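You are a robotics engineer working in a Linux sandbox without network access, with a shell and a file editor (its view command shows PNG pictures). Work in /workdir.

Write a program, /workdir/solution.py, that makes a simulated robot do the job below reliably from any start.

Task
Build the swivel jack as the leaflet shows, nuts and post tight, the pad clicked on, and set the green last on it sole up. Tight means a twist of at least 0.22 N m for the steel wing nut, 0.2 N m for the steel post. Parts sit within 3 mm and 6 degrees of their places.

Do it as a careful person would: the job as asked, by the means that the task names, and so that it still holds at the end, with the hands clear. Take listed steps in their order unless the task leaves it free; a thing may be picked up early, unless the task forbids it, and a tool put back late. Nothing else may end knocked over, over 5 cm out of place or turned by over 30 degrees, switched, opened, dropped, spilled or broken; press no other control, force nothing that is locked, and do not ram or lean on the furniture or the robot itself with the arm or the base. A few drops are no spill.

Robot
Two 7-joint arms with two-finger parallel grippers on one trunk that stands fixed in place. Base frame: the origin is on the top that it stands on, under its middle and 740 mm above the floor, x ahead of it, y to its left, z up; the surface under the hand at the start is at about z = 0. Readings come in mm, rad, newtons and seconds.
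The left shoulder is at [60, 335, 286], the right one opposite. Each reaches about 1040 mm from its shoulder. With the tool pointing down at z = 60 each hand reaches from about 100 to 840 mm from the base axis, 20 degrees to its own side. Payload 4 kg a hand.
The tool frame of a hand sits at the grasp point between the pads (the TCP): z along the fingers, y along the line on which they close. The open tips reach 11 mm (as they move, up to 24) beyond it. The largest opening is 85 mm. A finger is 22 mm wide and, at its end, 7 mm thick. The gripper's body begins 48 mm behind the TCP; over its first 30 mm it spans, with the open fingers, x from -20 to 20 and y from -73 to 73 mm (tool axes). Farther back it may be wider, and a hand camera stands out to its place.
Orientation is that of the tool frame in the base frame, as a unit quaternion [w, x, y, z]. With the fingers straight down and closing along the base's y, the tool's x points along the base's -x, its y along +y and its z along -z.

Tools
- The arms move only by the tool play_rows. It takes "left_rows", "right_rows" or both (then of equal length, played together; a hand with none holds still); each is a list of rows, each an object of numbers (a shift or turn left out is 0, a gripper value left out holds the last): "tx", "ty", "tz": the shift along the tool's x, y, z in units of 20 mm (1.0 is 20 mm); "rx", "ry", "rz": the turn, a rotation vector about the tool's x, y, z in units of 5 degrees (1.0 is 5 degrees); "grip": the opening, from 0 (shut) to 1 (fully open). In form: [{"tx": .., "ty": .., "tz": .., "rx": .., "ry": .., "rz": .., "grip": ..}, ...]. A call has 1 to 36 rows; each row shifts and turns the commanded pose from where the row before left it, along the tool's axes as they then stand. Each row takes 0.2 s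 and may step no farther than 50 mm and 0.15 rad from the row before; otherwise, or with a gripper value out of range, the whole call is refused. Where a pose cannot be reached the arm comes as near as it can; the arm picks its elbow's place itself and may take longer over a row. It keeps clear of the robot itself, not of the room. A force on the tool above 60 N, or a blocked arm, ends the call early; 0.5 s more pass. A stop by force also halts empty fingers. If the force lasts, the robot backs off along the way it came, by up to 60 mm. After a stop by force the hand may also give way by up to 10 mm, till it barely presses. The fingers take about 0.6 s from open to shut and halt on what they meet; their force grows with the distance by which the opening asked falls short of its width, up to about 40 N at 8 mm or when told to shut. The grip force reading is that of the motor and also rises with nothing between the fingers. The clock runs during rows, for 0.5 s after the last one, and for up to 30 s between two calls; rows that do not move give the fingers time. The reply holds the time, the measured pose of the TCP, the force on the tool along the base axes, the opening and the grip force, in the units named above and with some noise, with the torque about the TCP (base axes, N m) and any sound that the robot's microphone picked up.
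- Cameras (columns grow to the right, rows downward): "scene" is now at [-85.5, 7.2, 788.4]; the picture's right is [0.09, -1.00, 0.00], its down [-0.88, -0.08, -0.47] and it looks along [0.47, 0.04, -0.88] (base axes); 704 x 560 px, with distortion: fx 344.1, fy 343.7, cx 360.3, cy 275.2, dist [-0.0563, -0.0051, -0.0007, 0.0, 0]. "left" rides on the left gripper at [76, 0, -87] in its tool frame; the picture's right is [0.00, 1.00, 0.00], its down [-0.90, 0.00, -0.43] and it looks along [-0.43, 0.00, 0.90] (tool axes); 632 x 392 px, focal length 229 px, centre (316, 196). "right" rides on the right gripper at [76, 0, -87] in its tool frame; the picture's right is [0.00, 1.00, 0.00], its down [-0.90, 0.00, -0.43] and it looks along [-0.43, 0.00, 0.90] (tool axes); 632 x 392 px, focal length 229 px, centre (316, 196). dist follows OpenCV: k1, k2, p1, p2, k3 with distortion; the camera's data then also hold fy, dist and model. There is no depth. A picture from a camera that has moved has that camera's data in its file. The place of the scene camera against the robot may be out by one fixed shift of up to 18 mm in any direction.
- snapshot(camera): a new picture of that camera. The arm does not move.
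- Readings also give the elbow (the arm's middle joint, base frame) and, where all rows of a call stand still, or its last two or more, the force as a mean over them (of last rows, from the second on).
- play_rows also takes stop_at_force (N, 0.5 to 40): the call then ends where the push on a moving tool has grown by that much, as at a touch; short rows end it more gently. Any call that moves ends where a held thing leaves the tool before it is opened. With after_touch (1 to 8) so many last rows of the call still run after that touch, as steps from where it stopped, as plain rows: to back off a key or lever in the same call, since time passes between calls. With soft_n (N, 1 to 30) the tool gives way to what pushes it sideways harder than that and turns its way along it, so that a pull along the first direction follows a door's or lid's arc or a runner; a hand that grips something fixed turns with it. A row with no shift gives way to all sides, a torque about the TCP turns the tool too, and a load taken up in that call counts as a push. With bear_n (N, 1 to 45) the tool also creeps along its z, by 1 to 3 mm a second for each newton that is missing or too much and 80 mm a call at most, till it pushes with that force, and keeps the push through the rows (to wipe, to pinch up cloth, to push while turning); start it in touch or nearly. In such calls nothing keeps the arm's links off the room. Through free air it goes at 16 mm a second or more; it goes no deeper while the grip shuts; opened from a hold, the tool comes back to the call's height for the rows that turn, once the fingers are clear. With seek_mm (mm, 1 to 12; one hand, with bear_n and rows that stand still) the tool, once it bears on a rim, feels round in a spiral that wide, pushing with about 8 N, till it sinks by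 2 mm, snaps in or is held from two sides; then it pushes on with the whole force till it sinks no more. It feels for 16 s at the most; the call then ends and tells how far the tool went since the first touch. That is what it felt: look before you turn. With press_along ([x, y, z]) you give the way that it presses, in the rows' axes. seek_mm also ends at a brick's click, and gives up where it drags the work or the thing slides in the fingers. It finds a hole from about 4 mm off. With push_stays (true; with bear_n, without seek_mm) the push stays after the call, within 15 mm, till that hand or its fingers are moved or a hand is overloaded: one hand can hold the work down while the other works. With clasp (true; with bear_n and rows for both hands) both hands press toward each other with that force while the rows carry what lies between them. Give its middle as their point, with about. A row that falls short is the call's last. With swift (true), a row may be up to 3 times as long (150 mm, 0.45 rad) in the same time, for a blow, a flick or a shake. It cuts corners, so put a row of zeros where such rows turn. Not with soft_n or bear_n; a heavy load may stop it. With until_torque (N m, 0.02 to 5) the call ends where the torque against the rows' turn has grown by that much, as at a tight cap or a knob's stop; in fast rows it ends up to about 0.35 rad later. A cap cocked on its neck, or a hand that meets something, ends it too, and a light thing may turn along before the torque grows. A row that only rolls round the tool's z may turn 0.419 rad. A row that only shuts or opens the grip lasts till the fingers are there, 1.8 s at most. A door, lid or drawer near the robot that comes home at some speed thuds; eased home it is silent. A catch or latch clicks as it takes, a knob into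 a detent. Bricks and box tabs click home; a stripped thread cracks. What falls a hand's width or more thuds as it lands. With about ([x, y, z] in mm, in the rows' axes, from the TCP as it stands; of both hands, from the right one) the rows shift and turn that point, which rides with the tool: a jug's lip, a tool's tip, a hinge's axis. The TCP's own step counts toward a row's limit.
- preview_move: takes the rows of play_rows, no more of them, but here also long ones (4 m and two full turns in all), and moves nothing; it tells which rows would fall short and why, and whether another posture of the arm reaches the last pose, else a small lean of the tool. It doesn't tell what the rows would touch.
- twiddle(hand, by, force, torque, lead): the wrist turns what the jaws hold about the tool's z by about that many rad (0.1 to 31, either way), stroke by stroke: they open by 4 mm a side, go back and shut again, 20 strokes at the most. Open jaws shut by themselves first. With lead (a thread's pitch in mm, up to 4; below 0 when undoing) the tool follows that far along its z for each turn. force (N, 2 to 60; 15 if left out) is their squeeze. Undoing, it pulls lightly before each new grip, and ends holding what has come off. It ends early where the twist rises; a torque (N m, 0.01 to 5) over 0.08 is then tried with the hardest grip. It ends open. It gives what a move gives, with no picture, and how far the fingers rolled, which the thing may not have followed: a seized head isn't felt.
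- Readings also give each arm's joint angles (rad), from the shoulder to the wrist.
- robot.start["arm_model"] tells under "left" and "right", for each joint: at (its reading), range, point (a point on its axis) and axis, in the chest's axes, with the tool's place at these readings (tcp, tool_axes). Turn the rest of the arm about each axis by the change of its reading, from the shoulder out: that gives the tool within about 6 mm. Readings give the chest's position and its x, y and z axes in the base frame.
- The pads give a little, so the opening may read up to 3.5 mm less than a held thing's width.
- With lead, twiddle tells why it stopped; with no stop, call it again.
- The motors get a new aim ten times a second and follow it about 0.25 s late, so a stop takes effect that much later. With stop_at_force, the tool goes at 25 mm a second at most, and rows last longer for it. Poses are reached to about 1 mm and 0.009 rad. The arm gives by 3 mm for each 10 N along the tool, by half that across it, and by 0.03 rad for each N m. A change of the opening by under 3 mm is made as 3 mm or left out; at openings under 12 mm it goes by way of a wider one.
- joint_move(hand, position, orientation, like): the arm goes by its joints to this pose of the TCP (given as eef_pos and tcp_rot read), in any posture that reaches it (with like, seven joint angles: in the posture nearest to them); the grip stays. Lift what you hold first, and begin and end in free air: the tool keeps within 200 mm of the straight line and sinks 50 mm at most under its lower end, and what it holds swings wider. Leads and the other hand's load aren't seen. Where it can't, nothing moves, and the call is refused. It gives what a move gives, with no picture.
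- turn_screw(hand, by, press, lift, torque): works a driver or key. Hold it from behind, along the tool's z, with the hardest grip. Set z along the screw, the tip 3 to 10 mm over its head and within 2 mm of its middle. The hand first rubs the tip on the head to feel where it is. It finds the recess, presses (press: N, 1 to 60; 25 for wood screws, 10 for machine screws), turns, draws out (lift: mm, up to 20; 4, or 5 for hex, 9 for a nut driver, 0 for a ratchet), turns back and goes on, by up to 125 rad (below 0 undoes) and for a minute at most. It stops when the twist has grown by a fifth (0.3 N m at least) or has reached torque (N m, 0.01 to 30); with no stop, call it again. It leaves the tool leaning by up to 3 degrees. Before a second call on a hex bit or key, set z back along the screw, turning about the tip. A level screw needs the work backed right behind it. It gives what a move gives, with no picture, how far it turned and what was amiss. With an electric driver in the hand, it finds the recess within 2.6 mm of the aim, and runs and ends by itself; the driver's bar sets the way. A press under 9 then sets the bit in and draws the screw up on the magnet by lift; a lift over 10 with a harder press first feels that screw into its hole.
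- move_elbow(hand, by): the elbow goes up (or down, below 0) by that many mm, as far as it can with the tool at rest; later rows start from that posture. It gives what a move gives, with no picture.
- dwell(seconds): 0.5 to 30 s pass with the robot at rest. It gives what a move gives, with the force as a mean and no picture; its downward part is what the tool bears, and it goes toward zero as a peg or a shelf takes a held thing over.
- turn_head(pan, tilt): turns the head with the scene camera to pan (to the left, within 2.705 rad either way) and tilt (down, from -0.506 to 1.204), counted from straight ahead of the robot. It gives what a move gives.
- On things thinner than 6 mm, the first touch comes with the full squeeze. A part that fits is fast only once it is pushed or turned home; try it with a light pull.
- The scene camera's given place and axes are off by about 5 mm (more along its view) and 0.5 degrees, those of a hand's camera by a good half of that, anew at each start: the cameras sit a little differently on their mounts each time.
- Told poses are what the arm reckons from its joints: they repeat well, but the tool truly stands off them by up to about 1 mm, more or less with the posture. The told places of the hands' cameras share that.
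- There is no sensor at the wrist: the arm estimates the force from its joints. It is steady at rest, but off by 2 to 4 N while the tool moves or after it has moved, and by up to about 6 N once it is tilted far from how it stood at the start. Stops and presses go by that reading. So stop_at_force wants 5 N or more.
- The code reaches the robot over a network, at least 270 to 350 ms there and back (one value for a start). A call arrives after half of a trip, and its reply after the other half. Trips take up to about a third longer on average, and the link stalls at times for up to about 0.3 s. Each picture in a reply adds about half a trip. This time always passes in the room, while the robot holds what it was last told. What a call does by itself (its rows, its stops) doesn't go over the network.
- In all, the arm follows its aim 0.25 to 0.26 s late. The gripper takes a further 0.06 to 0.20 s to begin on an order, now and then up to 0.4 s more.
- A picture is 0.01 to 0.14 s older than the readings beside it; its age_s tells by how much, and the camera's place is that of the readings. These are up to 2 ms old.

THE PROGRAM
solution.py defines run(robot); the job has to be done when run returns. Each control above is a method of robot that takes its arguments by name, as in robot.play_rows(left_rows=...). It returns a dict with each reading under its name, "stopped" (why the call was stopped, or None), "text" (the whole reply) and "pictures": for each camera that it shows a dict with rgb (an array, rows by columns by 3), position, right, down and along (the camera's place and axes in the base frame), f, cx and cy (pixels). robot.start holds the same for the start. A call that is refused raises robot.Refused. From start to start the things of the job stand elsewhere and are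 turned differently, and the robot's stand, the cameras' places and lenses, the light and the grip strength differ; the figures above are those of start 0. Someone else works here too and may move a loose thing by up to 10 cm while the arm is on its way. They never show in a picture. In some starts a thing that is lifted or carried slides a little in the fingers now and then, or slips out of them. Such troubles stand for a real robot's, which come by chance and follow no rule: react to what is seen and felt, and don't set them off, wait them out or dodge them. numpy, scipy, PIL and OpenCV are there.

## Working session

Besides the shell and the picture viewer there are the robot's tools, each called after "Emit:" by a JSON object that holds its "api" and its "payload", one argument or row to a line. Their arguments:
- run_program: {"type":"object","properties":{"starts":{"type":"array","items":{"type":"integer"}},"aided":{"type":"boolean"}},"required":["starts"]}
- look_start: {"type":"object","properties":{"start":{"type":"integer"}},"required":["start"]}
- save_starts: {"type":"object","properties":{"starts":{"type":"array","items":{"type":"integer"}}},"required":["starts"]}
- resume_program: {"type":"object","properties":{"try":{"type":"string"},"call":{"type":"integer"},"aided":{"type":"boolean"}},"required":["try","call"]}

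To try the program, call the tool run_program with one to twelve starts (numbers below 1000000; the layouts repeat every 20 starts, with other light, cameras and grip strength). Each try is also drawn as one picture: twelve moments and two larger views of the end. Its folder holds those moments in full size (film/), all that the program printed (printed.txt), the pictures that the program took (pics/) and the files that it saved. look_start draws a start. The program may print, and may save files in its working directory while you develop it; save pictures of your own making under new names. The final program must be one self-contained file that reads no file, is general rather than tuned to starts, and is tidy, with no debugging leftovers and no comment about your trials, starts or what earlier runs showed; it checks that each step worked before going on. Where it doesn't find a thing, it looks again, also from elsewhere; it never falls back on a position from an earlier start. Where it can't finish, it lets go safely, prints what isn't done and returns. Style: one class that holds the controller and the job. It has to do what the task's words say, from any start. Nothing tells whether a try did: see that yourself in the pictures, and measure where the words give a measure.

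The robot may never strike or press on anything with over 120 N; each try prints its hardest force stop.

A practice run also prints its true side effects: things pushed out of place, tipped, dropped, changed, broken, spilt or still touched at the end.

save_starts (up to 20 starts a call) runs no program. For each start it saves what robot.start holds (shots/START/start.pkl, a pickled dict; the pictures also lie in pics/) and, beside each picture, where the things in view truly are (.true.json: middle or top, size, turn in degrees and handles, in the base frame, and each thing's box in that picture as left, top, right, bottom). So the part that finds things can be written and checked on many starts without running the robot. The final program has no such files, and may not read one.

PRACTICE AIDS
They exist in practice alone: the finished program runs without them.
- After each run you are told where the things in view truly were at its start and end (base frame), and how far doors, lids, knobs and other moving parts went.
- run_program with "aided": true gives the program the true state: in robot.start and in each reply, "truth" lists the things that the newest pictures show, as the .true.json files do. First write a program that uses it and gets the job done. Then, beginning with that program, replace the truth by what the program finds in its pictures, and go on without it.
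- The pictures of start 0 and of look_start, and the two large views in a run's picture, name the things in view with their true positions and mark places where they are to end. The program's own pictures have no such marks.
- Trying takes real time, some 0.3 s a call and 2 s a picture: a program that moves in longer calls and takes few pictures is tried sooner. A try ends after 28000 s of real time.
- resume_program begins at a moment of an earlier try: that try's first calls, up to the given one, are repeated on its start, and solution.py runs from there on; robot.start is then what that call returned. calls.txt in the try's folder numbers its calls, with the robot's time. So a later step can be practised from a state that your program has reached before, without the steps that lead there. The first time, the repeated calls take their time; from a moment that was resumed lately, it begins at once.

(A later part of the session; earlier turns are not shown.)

```bash
cd /workdir && cat src/h_job.py src/d_find.py
```

```text
    def survey(self):
        """Finds the bed, calibrates both hand cameras on it and notes where the parts lie."""
        T = self.find_bed(self.view_of("scene", self.robot.start["pictures"]["scene"]))
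        for hand, y in product(HANDS, (100, 300, -100)):
            if T is None:
                self.make_way(hand)
                view = self.look_at(hand, (300, y, 20), distance=380)
                T = self.find_bed(view) if view else None
        if T is None:
            raise RuntimeError("the bed plate was not found")
        self.set_out(T)
        views = []
        for hand, side, nearest in (("right", 1, -130), ("left", -1, -30)):
            self.make_way(hand)
            lookouts = [(260 * side, 150, 180, 300), (260 * side, nearest, 180, 300), (20 * side, 0, 180 + 85 * side, 250),
                        (0, 20 - 70 * side, 180, 280), (0, 0, 180 - 85 * side, 250)]
            seen = [self.look_at(hand, apply(T, (x, y, 0)), [yaw, yaw - 25, yaw + 25], distance)
                    for x, y, yaw, distance in lookouts]
            seen = [view for view in seen if view]
            starts = [T] + [place for place in map(self.find_bed, seen[-3:]) if place is not None]
            starts.append(part_way(starts[-1], starts[min(1, len(starts) - 1)], 0.5))
            T = max((calibrate(BED, start, seen) for start in starts), key=lambda fitted: fitted.support).T
            self.mount[hand] = calibrate(BED, T, seen).mount
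            if edge_support(BED, T, seen) < 0.25:
                raise RuntimeError(f"the {hand} camera does not see the bed plate clearly")
            self.set_out(T)
            views += seen
        self.spot(self.missing(), views)

    def loose(self, name, near=None):
        """A loose part of that name; it is searched for from more and more places if none is known."""
        spots = [apply(self.bed.T, (x, y, 0)) for x in (300, 100, -120, -330, 480, -500) for y in (170, 20, -140)]
        if near is not None:
            spots = 2 * [np.r_[near[:2], 15]] + sorted(spots, key=lambda spot: np.linalg.norm(spot - near))
        views = []
        for number, spot in enumerate([None, *spots]):
            if spot is not None:
                hand = "left" if spot[1] > 150 else "right"
                self.make_way(hand)
                view = self.look_at(hand, spot, list(180 + (-1) ** number * np.array([40, 0, 80, -40])), 250)
                views = (views + [view] * (view is not None))[-3:]
                self.spot(self.missing(), views)
            found = [thing for thing in self.things if thing.name == name and not thing.built]
            if found:
                return max(found, key=lambda thing: thing.score)
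        raise RuntimeError(f"the {name} was not found")

    def knows(self, thing):
        return any(thing is other for other in self.things)

    def forget(self, thing):
        self.things = [other for other in self.things if other is not thing]

    def confirm(self, thing, view):
        """Measures a loose thing again with a new view. False if it is no longer there."""
        shape, others, views = thing.shape, self.obstacles(thing), [view, *thing.views[:2]]
        T = fit(shape, thing.T, [view], (3, 3, 0.5, 1, 1, 5), (6, 4, 3, 2), others)
        score, T = self.measure(shape, T, views, others)
        if score < 0.3:
            score, T = self.measure(shape, T, views, others, True)
        fresh = self.likeness(shape, T, [view], others)
        if fresh < 0.35 and shape.radius < 40:  # it may have rolled since the earlier views
            pixel = project(view, apply(T, shape.solids[0].corners.mean(0)))[0]
            for start in self.guesses(shape, view, evidence_of(view, shape.colour, others), pixel):
                rival, place = self.measure(shape, start, [view], others)
                if rival > max(1.35 * fresh, shape.least):
                    score, fresh, T, views = rival, rival / 1.35, place, [view]
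        if fresh < 0.7 * shape.least and edge_support(shape, T, [view], others) < 0.27:
            return False
        thing.T, thing.score, thing.views = T, max(score, 0.01), views
        return True

    def review(self, view, target):
        """Checks the loose things around the target in a new view, and finds again those that have moved.

        A bystander that is neither confirmed nor found elsewhere stays an obstacle, with a score of 0.
        """
        around = [thing for thing in self.things if not thing.built and thing.hand is None and thing is not target
                  and gap(thing.T, target.T)[0] < 110 + thing.shape.radius
                  and unhidden(view, apply(thing.T, thing.shape.skin[::7]), self.obstacles(thing)).mean() > 0.8]
        doubted = [thing for thing in (*around, target) if not self.confirm(thing, view)]
        for thing in doubted:
            self.forget(thing)
        self.spot(self.missing(), [view])
        for thing in doubted:
            if thing is not target and thing.name in self.missing():
                thing.score = 0.0
                self.things.append(thing)

    # ------------------------------------------------------------ choosing a grip

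    def aliases(self, thing):
        """The poses that describe the thing for a grip: a round one with its x downhill, a lying nut unrolled."""
        shape, poses = thing.shape, [thing.T]
        if shape.reversible:
            poses.append(thing.T @ pose(2 * shape.middle * UP, UPSIDE_DOWN))
            poses = [T for T in poses if T[2, 2] > -0.3]
        if not shape.period:
            return [T @ spin(heading(-T[2, :3]) if tilt_of(T) > 1 else -heading(T[:3, 0])) for T in poses]
        if thing.name == "wing nut" and tilt_of(thing.T) > 60:
            return [T @ spin(heading(T[2, :3]) - 90) for T in poses]
        return poses

    def grips(self, thing, place):
        """Ways to hold the thing clear of its floor and its seat, as (cost, its pose, the tool in its frame, width)."""
        shape, seat = thing.shape, place.seats()[0]
        under = apply(seat, shape.corners)[:, 2].min() + 2.0 - place.drop
        for T, hold in product(self.aliases(thing), shape.holds):
            line, later, tip = T @ hold.frame, seat @ hold.frame, finger_tip(hold.width)
            lying = tilt_of(line) > 60
            tips = box((-11, 11), np.outer((-1, 1), (hold.width / 2, hold.width / 2 + 15)).ravel(), (tip,))
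            for yaw, lean, offset in product(range(0, 360, hold.step), LEANS, (0, 5, -5)):
                grip = pointing_down(yaw, lean) @ pose((offset, 0, (15 if lying else hold.depth) - tip))
                slant, seat_slant = slant_of(line @ grip), slant_of(later @ grip)
                if slant > (hold.slant if lying else 57) or seat_slant > place.slant or offset and (lying or not lean):
                    continue
                if lying:  # the fingers' lowest corner goes under the middle of the line
                    corner = apply(grip, tips[apply(line @ grip, tips)[:, 2].argmin()])
                    grip = shifted(grip, -corner[2] * min(1, slant / 30) * UP)
                for where, floor in ((later, under), (line, None)):
                    points = apply(where @ grip, tips)
                    floor = self.floor_under(points, 1) + shape.floor_gap if floor is None else floor
                    way = unit(where[2, :3] - where[2, :3] @ grip[:3, 1] * grip[:3, 1])
                    grip = shifted(grip, way * max(0, *floor - points[:, 2]) / max(0.3, where[2, :3] @ way))
                along = apply(inverse(grip), np.outer(np.linspace(-0.5, 0.5, 21), hold.length * UP))
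                held = ((np.abs(along[:, 0]) < 10) & (along[:, 2] < tip)).mean() * hold.length
                if held > 2.2:
                    cost = (seat_slant / 30) ** 2 + (slant / 40) ** 2 + 5 / held + abs(offset) / 25
                    cost += 6 * abs((line @ grip)[2, 1]) * lying + 2 * (hold is not shape.holds[0])
                    yield cost, T, hold.frame @ grip, hold.width

    def shun(self, hand, T):
        self.shunned.append((hand, T))

    def wariness(self, hand, T):
        """A cost for poses like those at which this hand has failed before, or with the wrist where it was then."""
        return sum(1.2 * (np.array(gap(T, failed)) < (25, 20)).all() + 0.7 * (np.linalg.norm(wrist_of(T) - wrist_of(failed)) < 40)
                   for other, failed in self.shunned if other == hand)

    def fits_at(self, hand, T, opening, others, rises=(0, 12, 30, 55)):
        """Whether the open hand comes down to T without touching anything."""
        return all(clearance(hand_shape(opening), shifted(T, rise * UP), others, 3) > 0.6 for rise in rises)

    def landing(self, hand, thing, place, grip, width, start):
        """The best of the place's seats for this grip, as (cost, the thing's pose there), or None."""
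        options, others = [], self.obstacles(thing)
        for seat, yaw in product(place.seats(), range(0, 360, place.keyed or 15)):
            seat = pose(seat[:3, 3], (spin(yaw) @ seat)[:3, :3])
            T = shifted(seat @ grip, place.drop * UP)
            cost = strain_at(hand, T, shifted(T, (place.entry + 40) * UP), *rolled(T, place.sweep, 120))
            cost += abs(winding(hand, T) - place.sweep / 2) / 30 if place.sweep else overwound(hand, T)
            options.append((cost + abs(unwound(hand, start, T)) / 200 + self.wariness(hand, T), seat, T))
        for cost, seat, T in sorted(options, key=lambda option: option[0]):
            if cost < 5 and self.fits_at(hand, T, width + 7, others) and clearance(
                    thing.shape, shifted(seat, (place.entry + 2) * UP), others, 3) > -1 and all(
                    clearance(hand_shape(width), shifted(S, 30 * UP), self.fixtures[:1], 30) > 25
                    for S in (T, *rolled(T, place.sweep, 45))):
                return cost, seat
        return None

    def plans(self, thing, place):
        """Grips with which one hand can both take the thing and put it in its place, the best first."""
        options, others, landings, ready = [], self.obstacles(thing), {}, []
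        for (cost, T, grip, width), hand in product(self.grips(thing, place), HANDS):
            at = T @ grip
            cost += abs(unwound(hand, self.tool(hand), at)) / 200 + gap(self.tool(hand), at)[0] / 500
            options.append((cost + overwound(hand, at), hand, T, grip, width))
        for cost, hand, T, grip, width in sorted(options, key=lambda option: option[0]):
            while ready and ready[0].cost < cost + 0.3:
                yield ready.pop(0)
            at = T @ grip
            cost += strain_at(hand, at, shifted(at, 60 * UP)) + self.wariness(hand, at)
            key = hand, *grip[2].round(2), round(heading(grip[:3, 1])) * bool(place.keyed)
            if cost == np.inf or landings.get(key, True) is None:
                continue
            spare = next((spare for spare in (18, 11, 6) if self.fits_at(
                hand, at, min(width + spare, FULLY_OPEN), [*others, (thing.shape, T)])), None)
            if spare is not None and self.fits_at(hand, at, width + 2, others, (1.5 - thing.shape.floor_gap,)):
                landings[key] = self.landing(hand, thing, place, grip, width, at)
                if landings[key] is not None:
                    ready.append(Record(cost=cost + landings[key][0] + (18 - spare) / 10, hand=hand, at=at, grip=grip,
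                                        width=width, opening=width + spare, seat=landings[key][1]))
                    ready.sort(key=lambda plan: plan.cost)
        yield from ready

    # ------------------------------------------------------------ picking up and putting in

    def hover(self, hand, T, least):
        """T raised by at least that much, and until the hand is well clear of everything."""
        poses = [shifted(T, rise * UP) for rise in least + np.arange(0, 121, 10)]
        return max(poses, key=lambda T: min(12, round(self.room(hand, T, 13) / 2) * 2))

    def rehearsed(self, plan, place):
        """Whether the arm, as it now stands, can go on to the grip and from there to the seat."""
        goal = plan.seat @ plan.grip
        over = shifted(goal, (place.entry + 40) * UP)
        return self.in_reach(plan.hand, [self.aimed[plan.hand], plan.at, *course(
            plan.hand, self.aimed[plan.hand], over, over[2, 3], pace=(90, 30)), goal, *rolled(goal, place.sweep, 60)])

    def approach(self, thing, place):
        """Brings a hand over the thing and measures it from there. Returns the plan, or None if there is none."""
        from_above = False
        for _ in range(8):
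            plan = next(self.plans(thing, place), None)
            if plan is None:
                return None
            hand, view = plan.hand, None
            self.make_way(hand)
            if slant_of(plan.at) > 25 and not from_above:
                yaw = yaw_between(pointing_down(0), upright(plan.at))
                view = self.look_at(hand, apply(thing.T, thing.shape.middle), [yaw, yaw + 40, yaw - 40], 190, (0, -15))
            elif self.travel(hand, self.hover(hand, plan.at, 65), [plan.at], FULLY_OPEN):
                view = self.look(hand)
            else:
                self.shun(hand, plan.at)
            from_above = True
            if view is not None:
                self.review(view, thing)
                if not self.knows(thing):
                    return None
                plan = next((plan for plan in islice(self.plans(thing, place), 6) if plan.hand == hand and (
                    gap(plan.at, self.tool(hand))[1] < 13 and np.hypot(*(plan.at - self.tool(hand))[:2, 3]) < 15)), None)
                if plan and self.rehearsed(plan, place):
                    plan.pinpointed = place.fine and slant_of(plan.at) < 15
                    if plan.pinpointed:
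                        T, share = self.pinpoint(hand, thing.shape, thing.T, view, lambda: self.obstacles(thing))
                        plan.at = shifted(plan.at, (T - thing.T)[:3, 3] - share)
                    return plan
                if plan:
                    self.shun(hand, plan.seat @ plan.grip)
        return None

# ---------------------------------------------------------------- finding things by colour

def chroma(rgb):
    tones = np.log(cv2.GaussianBlur(rgb.astype(np.float32), (0, 0), 0.7) + 6)
    return tones[..., ::2] - tones[..., 1:2]


def wood_tint(view):
    """The colour cast of the bench top, which fills most of a view from above."""
    rows, columns = np.nonzero(view.free[::4, ::4])
    spots = on_level(view, 4 * np.c_[columns, rows], 0)
    bench = (np.abs(spots[:, :2] - (300, 100)) < (220, 500)).all(1)
    tints = view.chroma[::4, ::4][rows[bench], columns[bench]]
    warmth = tints[:, 0] - tints[:, 1]
    return np.median(tints[warmth > np.percentile(warmth, 40)], axis=0)


def colours_of(tints):
    """The colour of each pixel, from its tint against the wood's."""
    red, blue = np.moveaxis(tints, -1, 0)
    return np.select([(red < -0.4) & (red + blue < -0.6), red < -0.27, (blue < -0.27) & (red < 0.3),
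                      (red > 0.25) & (blue > -0.1 - red / 5), blue - 0.6 * red > 0.21],
                     [GREEN, TEAL, GOLD, RED, GREY], WOOD).astype(np.uint8)


def fill(canvas, pixels, value):
    outline = cv2.convexHull((np.clip(pixels, -2e4, 2e4) * 16).astype(np.int32))
    cv2.fillConvexPoly(canvas, outline, value, shift=4)


def paint(canvas, shape, T, view, corner=(0, 0), value=None):
    """Draws the shape's pieces from the back to the front, each in its colour or all in one value."""
    pieces = [(apply(T, piece.corners), piece.colour) for piece in shape.solids]
    for points, colour in sorted(pieces, key=lambda piece: -piece[0].mean(0) @ view.T[:3, 2]):
        depth = (points - view.T[:3, 3]) @ view.T[:3, 2] - 30
        ahead = depth > 0
        share = depth[ahead, None] / (depth[ahead, None] - depth[~ahead])
        cut = points[ahead, None] + share[..., None] * (points[~ahead] - points[ahead, None])
        if ahead.any():
            pixels = project(view, np.vstack([points[ahead], cut.reshape(-1, 3)]))[0]
            fill(canvas, pixels - corner, colour if value is None else value)


def colour_match(shape, T, view, evidence, reach=0):
    """How well the shape's outline fits the evidence of its colour, and the best shift in pixels."""
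    corners = apply(T, shape.corners)
    pixels = project(view, corners)[0]
    corner, size = np.floor(pixels.min(0)) - 5, np.ceil(np.ptp(pixels, axis=0)).astype(int) + 11
    if size.max() > 700:
        return 0.0, np.zeros(2)
    drawn = np.zeros(size[::-1], np.uint8)
    paint(drawn, shape, T, view, corner)
    inside, covered = (drawn == shape.colour).astype(np.float32), (drawn > 0).astype(np.uint8)
    if shape.colour == GREY:  # steel mirrors the wood except where it faces up
        top = np.full(size[::-1], 0.15, np.float32)
        fill(top, pixels[corners[:, 2] > corners[:, 2].max() - 9 * np.sin(np.radians(tilt_of(T))) - 1] - corner, 1)
        inside *= top
    for x, y, radius, low, high in shape.holes:
        z = high if T[2, 2] > 0 else low
        if z is not None:
            fill(inside, project(view, apply(T, turned((radius, z), x=x, y=y, sides=12)))[0] - corner, 0)
    around = cv2.dilate(covered, np.ones((7, 7), np.uint8)) > covered
    stencil = (inside / max(inside.sum(), 1) - around / max(around.sum(), 1)).astype(np.float32)
    window = cv2.warpAffine(evidence, np.c_[np.eye(2), reach - corner], tuple(size + 2 * reach),
                            flags=cv2.INTER_NEAREST, borderValue=0.3)
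    _, best, _, at = cv2.minMaxLoc(cv2.matchTemplate(window, stencil, cv2.TM_CCORR))
    return max(best, 0.0), np.array(at, float) - reach


def evidence_of(view, colour, others):
    """1 where the view shows the colour, 0 where not, and a little where other things are in the way."""
    covered = (~view.free).astype(np.uint8)
    for shape, T in others:
        if shape.solids[0].colour != WOOD:
            paint(covered, shape, T, view, value=1)
    covered = cv2.dilate(covered, np.ones((3, 3), np.uint8)) > 0
    return np.where(covered, 0.3, view.colours == colour).astype(np.float32)


def blobs(view, evidence):
    """Patches of the colour, as their pixel and their area in mm2 on the bench."""
    mask = cv2.morphologyEx((evidence > 0.5).astype(np.uint8), cv2.MORPH_OPEN, np.ones((2, 2), np.uint8))
    _, _, stats, centres = cv2.connectedComponentsWithStats(cv2.dilate(mask, np.ones((3, 3), np.uint8)))
    depth = project(view, on_level(view, centres[1:], 20))[1]
    return zip(centres[1:], stats[1:, cv2.CC_STAT_AREA] * (depth / view.f) ** 2)
```

```bash
cd /workdir && cat src/b_kit.py src/e_arm.py
```

```text
# ---------------------------------------------------------------- the kit

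WOOD, GREY, TEAL, GREEN, GOLD, RED = range(6)
UPRIGHT, LYING, UPSIDE_DOWN = (0, 0, 0), (0, 90, 0), (0, 180, 0)
SPINDLE, STUD, INDEX, ROD = -70, 53, 18, 70
BOARD_TOP, BED_LEVEL, STUD_TOP, SPINDLE_TOP = 12, 14, 33.2, 57
LEAD, TIGHT = 1.3, 0.28


def across(low, high, width, x=0, yaw=None, depth=None, slant=57):
    """A hold on an upright line of a part: from any side, or with the jaws closing along y turned by yaw."""
    return Record(frame=pose((x, 0, (low + high) / 2), (0, 0, yaw or 0)), length=high - low, width=width,
                  step=15 if yaw is None else 180, depth=depth or min(15, (high - low) / 2 + 6), slant=slant)


def end_to_end(radius, height):
    """A hold on both ends of a round part that lies with its x downward."""
    frame = pose((0, 0, height / 2), (0, -90, 0)) @ spin(90)
    return Record(frame=frame, length=1.4 * radius, width=height, step=180, depth=radius + 3, slant=57)


def kind(shape, holds=(), rests=(UPRIGHT,), period=0, reversible=False, floor_gap=1.0, least=0.16):
    """A sort of part, with the ways in which it can be held and in which it rests on a flat floor.

    The part looks the same again after `period` degrees about its z; 0 means that it is round.
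    A reversible part is the same either way up. `least` is the likeness at which it counts as seen.
    """
    shape.holds, shape.rests, shape.period, shape.reversible = holds, rests, period, reversible
    shape.colour, shape.floor_gap, shape.least = shape.solids[0].colour, floor_gap, least
    return shape


def tube(colour, outer, inner, height):
    shape = model([(colour, turned((outer, 0), (outer, height)))], [(0, 0, inner, 0, height)])
    long = height > 2 * outer
    return kind(shape, [across(0, height, 2 * outer)] + long * [end_to_end(outer, height)],
                (UPRIGHT,) + long * (LYING,), reversible=True)


def last_shape():
    """The last on its sole with the toe along x: level slices of the heel, upright ones of the forefoot."""
    def heel(z, back, front, wide, fullness):
        around = disc(1, sides=28)
        x, y = (np.sign(around) * np.abs(around) ** (2 / fullness)).T
        return np.c_[(back + front) / 2 + (front - back) / 2 * x, wide * y, np.full(28, z)]

    def forefoot(x, wide, low, high):
        side = (0.86, 0), (0.97, 0.1), (1, 0.3), (0.92, 0.55), (0.72, 0.8), (0.35, 0.97)
        return [(x, sign * wide * y, low + (high - low) * z) for y, z in side for sign in (-1, 1)]

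    rear = [heel(*row) for row in ((0, -106, 0, 27.5, 3), (12, -112, -4, 29.5, 2.8), (38, -111, 5, 28, 2.5),
                                   (65, -105, 3, 25, 2.2), (90, -100, -7.5, 22.3, 2))]
    neck = [heel(z, -101, -7.5, 22.3, 2) for z in (85, LAST_HEIGHT)]
    front = [forefoot(*row) for row in (
        (-50, 28, 0, 65), (-20, 32, 0, 72), (0, 35, 0, 71), (16, 36.5, 0, 57), (32, 39.5, 0, 46), (48, 40, 0, 42),
        (64, 39, 0, 38), (80, 34.5, 1, 34), (95, 25.5, 5, 30.5), (105, 17.5, 5, 27), (111.5, 4, 7, 19))]
    pieces = rear, neck, front[:3], front[2:5], front[4:]
    return model([(GREEN, np.vstack(piece)) for piece in pieces], [(LAST_HOLE, 0, 5.5, None, LAST_HEIGHT)], step=3)


LAST_HOLE, LAST_HEIGHT, WAIST = -65.5, 109, 57
WING = [(7, 2.4), (11.3, 2.4), (18, 10.4), (19, 17.5), (16.4, 20.7), (11.5, 20.5), (7, 11.7)]
ON_HUB, ON_WINGS = (90, 0, 0), ((89.1, -14.9, 14.9), (89.1, 14.9, -14.9))
BED = kind(model(
    [(GREY, slab(250, 140, 10, 2))]
    + [(GREY, turned((4, 10), (4, STUD_TOP - 2), (3, STUD_TOP), x=SPINDLE, y=y)) for y in (-STUD, STUD)]
    + [(GREY, turned((3, 10), (3, 19.5), (1.7, 21.5), x=INDEX, y=y)) for y in (-38, 38)],
    marks=[([(45, -64.6), (115.6, -64.6), (115.6, -50.1), (45, -50.1)], 10)], step=3), period=360)
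THREAD_TIP = model([(GREY, turned((4, -7), (4, -2), (3, 0)))], marks=[(disc(3)[::2], 0)], step=1)
KINDS = {
    "last": kind(last_shape(), [across(86, 109, 45.5, -48, 0)], period=360, least=0.08),
    "swivel arm": kind(model(
        [(TEAL, prism([disc(20), disc(15, 140)], 0, 14)), (GREY, turned((5, 14), (5, 100), (3.5, 102), x=140))],
        [(0, 0, 8.4, 0, 14), (88, 0, 4.2, 0, 14)]), [across(0, 14, 35.5, 64, 0)], period=360),
    "spindle foot": kind(model(
        [(TEAL, prism([disc(15, 0, -STUD), box((-26, 26), (-11, 11), (0,))[:, :2], disc(15, 0, STUD)], 0, 10)),
         (TEAL, turned((20, 10), (20, 18))), (GREY, turned((8, 18), (8, 46.5), (6.5, 48))),
         (GREY, turned((4, 48), (4, SPINDLE_TOP - 2), (3, SPINDLE_TOP)))],
        [(0, y, 4.5, 0, 10) for y in (-STUD, STUD)]), [across(0, 10, 52, 0, 90)], period=180),
    "saddle": kind(model(
        [(TEAL, turned((12.5, 0), (12.5, 12))), (TEAL, turned((18, 12), (18, 16))),
         (TEAL, turned((5.75, 16), (5.75, 22)))], [(0, 0, 5.5, 0, None)]), [across(11, 17, 36, depth=12)]),
    "pad": kind(model([(RED, turned((18, 0), (18, 12)))], [(0, 0, 5.5, 0, None)]), [across(0, 12, 36)]),
    "index pin": kind(model(
        [(RED, turned((6.75, 38), (9, 44), (9, 50), (7, 52))), (RED, turned((8, 30), (8, 33), (6.75, 38))),
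         (GREY, turned((3, 0), (4, 1.5), (4, 30)))]),
        [across(42, 52, 18), end_to_end(6, 52)], (LYING, UPRIGHT), least=0.1),
    "bearing ring": tube(GOLD, 20, 8.4, 8),
    "spacer": tube(GOLD, 12.5, 5.5, 10),
    "brass pin": kind(model([(GOLD, turned((4.2, 0), (5, 1), (5, 41), (4.2, 42)))]),
                      [across(22, 42, 10), end_to_end(5, 42)], (UPRIGHT, LYING), reversible=True),
    "index block": kind(model(
        [(GREY, slab(24, 100, 26, 3))],
        [(0, y, 3.2 if abs(y) > 20 else 4.25, 0, 26) for y in (-38, -19, 0, 19, 38)]),
        [across(2, 26, 24, 0, 90)], period=180, reversible=True),
    "collar": tube(GREY, 16, 8.5, 8),
    "sleeve": tube(GREY, 11, 5.5, 58),
    "post": kind(model([(GREY, turned((12.7, 0), (12.7, 28)))], [(0, 0, 5.25, None, 28), (0, 0, 3.8, 0, None)]),
                 [across(6, 28, 25.4), end_to_end(12.7, 28)], (UPRIGHT, LYING)),
    "wing nut": kind(model(
        [(GREY, turned((8.2, 0), (8.2, 9.8)))]
        + [(GREY, [(sign * x, y, z) for x, z in WING for y in (-1.8, 1.8)]) for sign in (-1, 1)],
        [(0, 0, 4.1, 0, 9.8)], step=1.5),
        [across(14, 21, 38, 0, 90, depth=12, slant=9)], (*ON_WINGS, ON_HUB, UPRIGHT),
        period=180, floor_gap=0.0, least=0.2),
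    "washer": tube(GREY, 11, 4.3, 4),
}
PAIRS, PLATES = ("spacer", "wing nut", "washer"), ("bed", "spindle foot", "index block", "swivel arm")

# What surrounds the bed, from the board's top under its middle. Parts can rest on the first three.
BOARD = model([(WOOD, box((-419, 419), (-82.5, 226), (-12, 0)))], step=50)
RACK = model([(WOOD, box((-380, -364), (-46, 45), (0, 8)))], step=50)
HOLDER = model([(WOOD, box((168, 268), (169, 205), (0, 18)))], step=50)
LEAFLET = model([(GREY, [(x, y, z) for x in (-225, 225) for y, z in ((234, -12), (379, 240), (420, 240), (420, -12))]),
                 (GREY, box((-900, 900), (420, 500), (-12, 900)))], step=500)
FLANNEL = model([(RED, box((434, 700), (-100, 110), (-12, 28)))], step=500)
TRUNK = model([(GREY, turned((52, 0), (52, 130), sides=12)), (GREY, box((-60, 78), (-25, 36), (70, 130))),
               (GREY, turned((46, 130), (46, 800), sides=12))]
              + [(GREY, turned((52, 0), (52, 340), x=60, y=y, sides=12)) for y in (-335, 335)], step=500)


# ---------------------------------------------------------------- the arms and hands

SHOULDERS = {"left": np.array([60.0, 335.0, 286.0]), "right": np.array([60.0, -335.0, 286.0])}
UPPER_ARM, FOREARM, WRIST = 420.8, 314.4, 309.5
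JOINT_RANGE = np.array([[-3.05, -2.19, -3.05, 0.04, -3.05, -2.04, -3.05], [3.05, 2.19, 3.05, 2.53, 3.05, 2.04, 3.05]])
CAMERA = np.array([76.0, 0.0, -87.0])
FULLY_OPEN = 85.0
GIVE = 0.3  # mm per newton along the tool
LEANS = [0] + [side * lean for lean in (12, 24, 36, 43, 50, 66, 78, 90, 102, 114, 130) for side in (1, -1)]


def partner(hand):
    return "right" if hand == "left" else "left"


def finger_tip(width):
    """How far the tips reach beyond the TCP at this opening."""
    return np.sqrt(57.15 ** 2 - (width / 2 - 5.8) ** 2) - 32.8


@lru_cache(maxsize=None)
def hand_model(width):
    half, tip, knuckle = width / 2, finger_tip(width), 65 + width / 8.5
    finger = [(half, tip), (half + 7, tip), (half + 13, tip - 30), (half, tip - 38)]
    links = [(half + 3, tip - 38), (half + 16, tip - 28), (half + 35, tip - 40), (knuckle, -57), (knuckle, -85),
             (12, -85), (12, -60)]
    pieces = [[(x, side * y, z) for y, z in outline for x in (-thick, thick)]
              for outline, thick in ((finger, 11), (links, 20)) for side in (-1, 1)]
    pieces += [np.vstack([box((-20, 20), (-42, 42), (-47,)), turned((42, -66), (42, -160), sides=12)]),
               turned((50, -160), (50, -360), sides=12), box((44, 102), (-19, 19), (-130, -72)),
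               box((-60, -30), (-28, 28), (-118, -68)), box((30, 85), (-49, 49), (-162, -124))]
    shape = model([(GREY, piece) for piece in pieces], step=9)
    shape.in_view = Record(solids=shape.solids[:5])
    return shape


def hand_shape(width):
    return hand_model(int(np.clip(round(width), 0, FULLY_OPEN)))


def wrist_of(T):
    return T[:3, 3] - WRIST * T[:3, 2]


def euler_pairs(M):
    """Both z-y-z angle triples of each rotation."""
    a, c = np.arctan2(M[:, 1, 2], M[:, 0, 2]), np.arctan2(M[:, 2, 1], -M[:, 2, 0])
    b = np.arccos(np.clip(M[:, 2, 2], -1, 1))
    both = np.stack([np.c_[a, b, c], np.c_[a + np.pi, -b, c + np.pi]], 1)
    return (both + np.pi) % (2 * np.pi) - np.pi


def postures(hand, T):
    """Joint angles that put the tool at T, each with a strain that grows toward limits and a low elbow."""
    span = wrist_of(T) - SHOULDERS[hand]
    length = np.linalg.norm(span)
    if not 252 < length < UPPER_ARM + FOREARM - 12:
        return np.zeros((1, 7)), np.array([np.inf])
    way, swivel = span / length, np.radians(np.arange(-60.0, 61, 15))[:, None]
    along = (UPPER_ARM ** 2 - FOREARM ** 2 + length ** 2) / (2 * length)
    high = unit(UP - way * way[2])
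    out = np.cos(swivel) * high + np.sin(swivel) * np.cross(way, high)
    elbow = way * along + np.sqrt(UPPER_ARM ** 2 - along ** 2) * out
    upper, fore, hinge = elbow / UPPER_ARM, (span - elbow) / FOREARM, np.cross(out, way)
    first, second = (np.stack([np.cross(hinge, link), hinge, link], -1) for link in (upper, fore))
    joints = np.zeros((len(swivel), 2, 2, 7))
    joints[..., :3] = euler_pairs(first)[:, :, None]
    joints[..., 3] = np.arccos(upper[0] @ fore[0])
    joints[..., 4:] = euler_pairs(second.transpose(0, 2, 1) @ (T[:3, :3] * (-1, -1, 1)))[:, None]
    side = 1 if hand == "left" else -1
    joints = joints.reshape(-1, 7) * (-side, 1, side, 1, side, 1, side)
    room = np.minimum(joints - JOINT_RANGE[0], JOINT_RANGE[1] - joints)
    strain = (10 * np.maximum(0, 0.5 - room - 0.25 * np.eye(7)[3]) ** 2).sum(1) + np.repeat(swivel ** 2, 4)
    strain += 2 * np.maximum(0, np.abs(joints[:, [2, 4]]) - 1.4).sum(1) + max(0, length - 620) / 70
    return joints, np.where(room.min(1) > 0.03, strain, np.inf)


def strain_at(hand, *poses):
    return max(postures(hand, T)[1].min() for T in poses)


def wrapped(angle):
    return (angle + 180) % 360 - 180


def yaw_between(A, B):
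    """The turn about the vertical that brings A nearest to B."""
    R = B[:3, :3] @ A[:3, :3].T
    return np.degrees(np.arctan2(R[1, 0] - R[0, 1], R[0, 0] + R[1, 1]))


def bearing(hand, T):
    return heading(wrist_of(T) - SHOULDERS[hand])


def winding(hand, T):
    """About how far the wrist is rolled from the middle of its range, where the camera faces outward."""
    return wrapped(yaw_between(pointing_down(180), T) - bearing(hand, T))


def overwound(hand, T):
    return max(0, abs(winding(hand, T)) - 140) / 15


def between(A, B, step=45.0, turn_step=8.0, yaw=None, count=None):
    """Poses from A (left out) to B on a straight line, turning by `yaw` about the vertical on the way."""
    yaw = yaw_between(A, B) if yaw is None else yaw
    rest, shift = turn_between(spin(yaw) @ A, B), B[:3, 3] - A[:3, 3]
    count = count or max(1, np.ceil(max(np.linalg.norm(shift) / step, (abs(yaw) + np.linalg.norm(rest)) / turn_step)))
    return [pose(A[:3, 3] + t * shift, (spin(t * yaw) @ A @ pose(turn=t * rest))[:3, :3])
            for t in np.arange(1, count + 1) / count]


def unwound(hand, A, B):
    """The turn about the vertical from A to B that keeps the wrist within its range."""
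    short = yaw_between(A, B)
    roll = winding(hand, B) - winding(hand, A) + wrapped(bearing(hand, B) - bearing(hand, A))
    return short + 360 * round((roll - short) / 360)


def upright(T):
    return twisted(T, 0, tip_over(T[:3, 2], -UP), T[:3, 3])


def course(hand, start, goal, height=0.0, detour=0.0, pace=(45.0, 8.0), erect=True):
    """A way up to the height, across and down again. Far moves are best made erect, so that the wrist can't flip."""
    high = [shifted(T, max(0, height - T[2, 3]) * UP) for T in (start, goal)]
    far, turn = gap(start, goal)
    level = [upright(T) if erect and slant_of(T) > 25 and (far > 150 or turn > 30) else T for T in high]
    outward = unit((start[:3, 3] + goal[:3, 3] - 2 * SHOULDERS[hand]) * (1, 1, 0) + (150, 0, 0))
    middle = [shifted(between(*level, yaw=unwound(hand, *level), count=2)[0], detour * outward)] * (detour > 0)
    corners, way = [start, high[0], level[0], *middle, level[1], high[1], goal], [start]
    for A, B in zip(corners, corners[1:]):
        if max(gap(A, B)) > 0.01:
            way += between(A, B, *pace, unwound(hand, A, B))
    return way


def rolled(T, angle, step=23.0):
    """Poses that roll the tool about its own z, clockwise as seen from behind."""
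    count = np.ceil(abs(angle) / step)
    return [T @ spin(angle * i / count) for i in np.arange(1, count + 1)]


def part_way(A, B, share):
    return A @ pose(share * (inverse(A) @ B)[:3, 3], share * turn_between(A, B))


def rows_through(poses):
    """The rows of play_rows that lead from the first pose through the others."""
    steps = [np.r_[(inverse(A) @ B)[:3, 3] / 20, turn_between(A, B) / 5] for A, B in zip(poses, poses[1:])]
    return [dict(zip(("tx", "ty", "tz", "rx", "ry", "rz"), step.round(5).tolist())) for step in steps]


def parked(hand, reach=410, height=290, lean=0):
    outward = spin(48 if hand == "left" else -48)
    return shifted(outward @ pose((reach, 0, height)) @ pointing_down(180, lean), SHOULDERS[hand] * (1, 1, 0))


def viewing(point, yaw, lean, distance):
    """The tool's pose from which its camera sees the point well clear of the fingers."""
    T = pointing_down(yaw, lean)
    return shifted(T, point - apply(T, CAMERA + distance * unit(np.array([-0.25, 0.0, 1.0]))))
```

```bash
cd /workdir && cat src/a_geo.py src/c_vis.py
```

```text
"""Builds the swivel jack of the leaflet and sets the green last on it, sole up.

Every part has a small solid model. The hand cameras find the parts by colour and measure them by
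fitting the models' edges; grips are chosen by checking reach and clearance at both ends of a carry.
Lengths are in mm, angles in degrees, and poses are 4x4 matrices in the robot's base frame.
"""
import os
from functools import lru_cache
from itertools import chain, islice, product
from types import SimpleNamespace as Record

os.environ.setdefault("OPENBLAS_NUM_THREADS", "1")

import cv2
import numpy as np
from scipy.spatial import ConvexHull
from scipy.spatial.transform import Rotation

UP = np.array([0.0, 0.0, 1.0])
HANDS = ("left", "right")


# ---------------------------------------------------------------- poses

def unit(v):
    return v / np.maximum(np.linalg.norm(v, axis=-1, keepdims=True), 1e-9)


def pose(at=(0, 0, 0), turn=(0, 0, 0)):
    """A pose from a place and a rotation vector or a rotation matrix."""
    out = np.eye(4)
    out[:3, 3] = at
    out[:3, :3] = turn if np.ndim(turn) == 2 else cv2.Rodrigues(np.radians(np.array(turn, float)))[0]
    return out


def spin(angle):
    return pose(turn=(0, 0, angle))


def inverse(T):
    return pose(-T[:3, :3].T @ T[:3, 3], T[:3, :3].T)


def apply(T, points):
    return np.asarray(points, float) @ T[:3, :3].T + T[:3, 3]


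def shifted(T, by):
    return pose(T[:3, 3] + by, T[:3, :3])


def twisted(T, shift, turn, centre):
    """T turned about a point and then shifted."""
    return pose(centre + shift, turn) @ shifted(T, -centre)


def turn_between(A, B):
    """The rotation vector, in A's axes, that leads from A to B."""
    return np.degrees(Rotation.from_matrix(A[:3, :3].T @ B[:3, :3]).as_rotvec())


def gap(A, B):
    return np.linalg.norm(A[:3, 3] - B[:3, 3]), np.linalg.norm(turn_between(A, B))


def tip_over(a, b):
    """The shortest rotation vector that takes direction a to direction b."""
    axis = np.cross(a, b)
    return unit(axis) * np.degrees(np.arctan2(np.linalg.norm(axis), np.dot(a, b)))


def tilt_of(T):
    return np.degrees(np.arccos(np.clip(T[2, 2], -1, 1)))


def slant_of(T):
    """How far the tool is from pointing straight down."""
    return 180 - tilt_of(T)


def heading(v):
    return np.degrees(np.arctan2(v[1], v[0]))


def pointing_down(yaw, lean=0.0):
    """The tool upright, then leaned about the line on which the fingers close."""
    return spin(yaw) @ pose(turn=(0, 180 - lean, 0))


# ---------------------------------------------------------------- solid models

def disc(r, x=0.0, y=0.0, sides=24):
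    a = np.arange(sides) * 2 * np.pi / sides
    r = r / np.cos(np.pi / sides) ** 0.7
    return np.c_[x + r * np.cos(a), y + r * np.sin(a)]


def prism(outlines, low, high):
    outline = np.vstack(outlines)
    return np.vstack([np.c_[outline, np.full(len(outline), z)] for z in (low, high)])


def turned(*profile, x=0.0, y=0.0, sides=24):
    return np.vstack([np.c_[disc(r, x, y, sides), np.full(sides, z)] for r, z in profile])


def box(xs, ys, zs):
    return np.array(list(product(xs, ys, zs)), float)


def slab(length, width, height, radius):
    """A block on z = 0 with all its edges rounded."""
    quarter = np.radians([0, 30, 60, 90])
    bulge = radius * np.array([(np.cos(a) * np.cos(b), np.sin(a) * np.cos(b), np.sin(b)) for a in quarter for b in quarter])
    core = np.array([length, width, height]) / 2 - radius
    return np.vstack([(core + bulge) * signs for signs in product((-1, 1), repeat=3)]) + height / 2 * UP


def solid(colour, points):
    hull = ConvexHull(points)
    return Record(colour=colour, hull=hull, corners=hull.points[hull.vertices],
                  planes=np.unique(hull.equations.round(4), axis=0))


def distance_to(piece, points):
    """How far the points lie outside a convex piece at the least; below zero inside it."""
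    return (points @ piece.planes[:, :3].T + piece.planes[:, 3]).max(-1)


def edge_samples(a, b, first, second, sharp, step):
    count = max(1, round(np.linalg.norm(b - a) / step))
    return [[*(a + (b - a) * (t + 0.5) / count), *(b - a) / count, *first, *second, sharp] for t in range(count)]


def model(pieces, holes=(), marks=(), step=2.0):
    """A shape of convex pieces (colour, points), holes (x, y, radius, low, high) and printed outlines."""
    solids, rows = [solid(*piece) for piece in pieces], []
    for piece in solids:
        hull, mine = piece.hull, []
        for i, around in enumerate(hull.neighbors):
            for k, j in enumerate(around):
                first, second = hull.equations[[i, j], :3]
                if i < j and first @ second < 0.9999:
                    ends = hull.points[np.delete(hull.simplices[i], k)]
                    mine += edge_samples(*ends, first, second, first @ second < 0.6, step)
        mine = np.array(mine)
        for other in solids:
            if other is not piece:
                mine = mine[distance_to(other, mine[:, :3]) > 0.05]
        rows += list(mine)
    lines = [(disc(r, x, y, 16), z, side) for x, y, r, low, high in holes
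             for z, side in ((low, -UP), (high, UP)) if z is not None]
    for outline, z, side in lines + [(outline, z, UP) for outline, z in marks]:
        outline = np.c_[outline, np.full(len(outline), z)]
        for a, b in zip(outline, np.roll(outline, 1, 0)):
            rows += edge_samples(a, b, side, side, True, step)
    rows, corners = np.array(rows, float), np.vstack([piece.corners for piece in solids])
    middle = (corners.min(0) + corners.max(0)) / 2
    return Record(solids=solids, holes=holes, points=rows[:, :3], tangents=rows[:, 3:6], first=rows[:, 6:9],
                  second=rows[:, 9:12], sharp=rows[:, 12] > 0, corners=corners, middle=middle,
                  radius=np.linalg.norm(corners - middle, axis=1).max(), skin=np.vstack([corners, rows[:, :3]]))


def clearance(shape, T, others, enough=10.0):
    """The least gap between a shape and the bench or the other (shape, pose) pairs, up to `enough`."""
    points, back = apply(T, shape.skin), inverse(T)
    low, high = points.min(0), points.max(0)
    least = min(enough, low[2])
    for other, place in others:
        corners = apply(place, other.corners)
        start, end = corners.min(0) - enough, corners.max(0) + enough
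        if (start < high).all() and (end > low).all():
            close = apply(inverse(place), points[((points > start) & (points < end)).all(1)])
            corners = apply(back, corners[((corners > low - enough) & (corners < high + enough)).all(1)])
            for pieces, inside in ((other.solids, close), (shape.solids, corners)):
                if len(inside):
                    least = min(least, *(distance_to(piece, inside).min() for piece in pieces))
    return least


# ---------------------------------------------------------------- measuring in pictures

def project(view, points):
    local = (points - view.T[:3, 3]) @ view.T[:3, :3]
    depth = np.maximum(local[..., 2:], 1.0)
    return local[..., :2] / depth * view.f + view.centre, depth[..., 0]


def on_level(view, pixels, z):
    """Where the pixels' rays meet a level plane."""
    pixels = np.asarray(pixels, float)
    rays = np.concatenate([(pixels - view.centre) / view.f, np.ones_like(pixels[..., :1])], -1) @ view.T[:3, :3].T
    return view.T[:3, 3] + rays * (z - view.T[2, 3]) / np.minimum(rays[..., 2:], -1e-3)


def in_picture(view, points):
    pixel, depth = project(view, points)
    height, width = view.free.shape
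    inside = (depth > 20) & (pixel > 3).all(-1) & (pixel < (width - 4, height - 4)).all(-1)
    pixel = np.where(inside[..., None], pixel, 0).round().astype(int)
    return inside & view.free[pixel[..., 1], pixel[..., 0]]


def hidden_by(shape, eye, points):
    hidden = np.zeros(len(points), bool)
    for piece in shape.solids:
        near = points @ piece.planes[:, :3].T + piece.planes[:, 3] + 0.15
        fall = near - (piece.planes[:, :3] @ eye + piece.planes[:, 3] + 0.15)
        t = near / np.where(np.abs(fall) < 1e-9, 1e-9, fall)
        hidden |= np.where(fall > 0, t, 0.0).max(1) < np.where(fall > 0, 1.0, t).min(1)
    return hidden


def unhidden(view, points, others):
    """Which of the points the camera sees past the fingers and the other (shape, pose) pairs."""
    seen, eye = in_picture(view, points), view.T[:3, 3]
    low, high = np.minimum(points.min(0), eye), np.maximum(points.max(0), eye)
    for shape, T in others:
        corners = apply(T, shape.corners)
        if (corners.min(0) < high).all() and (corners.max(0) > low).all() and seen.any():
            back = inverse(T)
            seen[seen] = ~hidden_by(shape, apply(back, eye), apply(back, points[seen]))
    return seen


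def visible_edges(shape, T, view, others=()):
    toward = apply(inverse(T), view.T[:3, 3]) - shape.points
    a, b = (toward * shape.first).sum(1) > 0, (toward * shape.second).sum(1) > 0
    index = np.flatnonzero((a != b) | (shape.sharp & a))
    return index[unhidden(view, apply(T, shape.points[index]), [(shape, T), *others])]


def in_the_way(shape, T, views, others):
    """Those of the others that hide some of the shape in one of the views."""
    points = apply(T, shape.skin[::5])
    ends = np.vstack([points, *(view.T[:3, 3] for view in views)])
    low, high = ends.min(0), ends.max(0)
    return [(other, place) for other, place in others for corners in [apply(place, other.corners)]
            if (corners.min(0) < high).all() and (corners.max(0) > low + 0.5).all() for back in [inverse(place)]
            if any(hidden_by(other, apply(back, view.T[:3, 3]), apply(back, points)).any() for view in views)]


def match_edges(shape, T, view, index, reach):
    """For each edge sample, the nearest step in the picture across that edge."""
    points = apply(T, shape.points[index])
    pixel, depth = project(view, points)
    along = project(view, points + shape.tangents[index] @ T[:3, :3].T)[0] - pixel
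    normal = unit(along)[:, ::-1] * (1, -1)
    offsets = np.arange(-reach - 1, reach + 1.01, 0.5)
    at = (pixel[:, None] + offsets[:, None] * normal[:, None]).astype(np.float32)
    profile = cv2.remap(view.tones, at[..., 0], at[..., 1], cv2.INTER_LINEAR, borderMode=cv2.BORDER_REPLICATE)
    slope = np.linalg.norm(profile[:, 2:] - profile[:, :-2], axis=2)
    left, mid, right = slope[:, :-2], slope[:, 1:-1], slope[:, 2:]
    strength = mid / (mid + 0.03) * ((mid >= left) & (mid >= right))
    best = np.arange(len(index)), (strength * np.exp(-0.5 * (offsets[2:-2] / (0.6 * reach)) ** 2)).argmax(1)
    left, mid, right = left[best], mid[best], right[best]
    miss = offsets[2:-2][best[1]] + 0.25 * np.clip((right - left) / np.maximum(2 * mid - left - right, 1e-6), -1, 1)
    sight = (pixel - view.centre) / view.f
    pull = np.c_[normal, -(normal * sight).sum(1)] * (view.f / depth)[:, None] @ view.T[:3, :3].T
    return Record(points=points, pull=pull, miss=miss, strength=strength[best] ** 2,
                  length=np.minimum(np.linalg.norm(along, axis=1), 4.0))


def slopes(match, centre):
    """How the matched edges move in the picture with a shift and with a turn about the centre."""
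    return np.c_[match.pull, np.radians(np.cross(match.points - centre, match.pull))]


def robust_step(J, matches, reach, prior, moved):
    miss = np.concatenate([m.miss for m in matches])
    trust = np.concatenate([m.strength * m.length for m in matches]) * 0.3
    step = np.zeros(len(moved))
    for _ in range(4):
        weighted = J.T * (trust / (1 + ((miss - J @ step) / (0.25 * reach)) ** 2))
        step = np.linalg.solve(weighted @ J + prior, weighted @ miss - prior @ moved)
    return step


def fit(shape, T, views, slack, reaches=(6, 4, 3, 2, 2), others=(), axes=np.eye(3)):
    """The pose near T whose edges match the views; slack bounds its shifts and turns along the axes."""
    frame = np.kron(np.eye(2), axes)
    prior, moved = frame @ np.diag(1 / np.square(slack)) @ frame.T, np.zeros(6)
    others = in_the_way(shape, T, views, others)
    for reach in reaches:
        centre = apply(T, shape.middle)
        matches = [match_edges(shape, T, view, index, reach) for view in views
                   for index in [visible_edges(shape, T, view, others)] if len(index)]
        if not matches:
            break
        step = robust_step(np.vstack([slopes(m, centre) for m in matches]), matches, reach, prior, moved)
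        moved += step
        T = twisted(T, step[:3], step[3:], centre)
    return T


def edge_support(shape, T, views, others=()):
    """The share of the shape's visible edges that the views show, from 0 to 1."""
    got = total = 0.0
    for view in views:
        index = visible_edges(shape, T, view, others)
        if len(index):
            m = match_edges(shape, T, view, index, 2)
            got += (m.length * m.strength * np.exp(-0.5 * (m.miss / 0.7) ** 2)).sum()
            total += m.length.sum()
    return got / (total + 5)


def calibrate(shape, T, views):
    """How the camera truly sits on its mount, and the pose of a level thing seen in all the views."""
    mount, moved = np.eye(4), np.zeros(12)
    prior = np.diag(1 / np.square([4, 4, 4, 0.4, 0.4, 0.4, 30, 30, 0.02, 0.01, 0.01, 10]))
    for reach in (14, 12, 10, 10, 8, 8, 6, 6, 4, 4, 3, 3, 2, 2, 2):
        blocks, matches = [], []
        for view in views:
            view.T = view.told @ mount
            index = visible_edges(shape, T, view)
            if len(index) > 20:
                matches.append(match_edges(shape, T, view, index, reach))
                own = -slopes(matches[-1], view.T[:3, 3]) @ np.kron(np.eye(2), view.T[:3, :3])
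                blocks.append(np.c_[own, slopes(matches[-1], T[:3, 3])])
        step = robust_step(np.vstack(blocks), matches, reach, prior, moved)
        moved += step
        mount, T = mount @ pose(step[:3], step[3:6]), twisted(T, step[6:9], step[9:], T[:3, 3])
    for view in views:
        view.T = view.told @ mount
    return Record(mount=mount, T=T, support=edge_support(shape, T, views))
```

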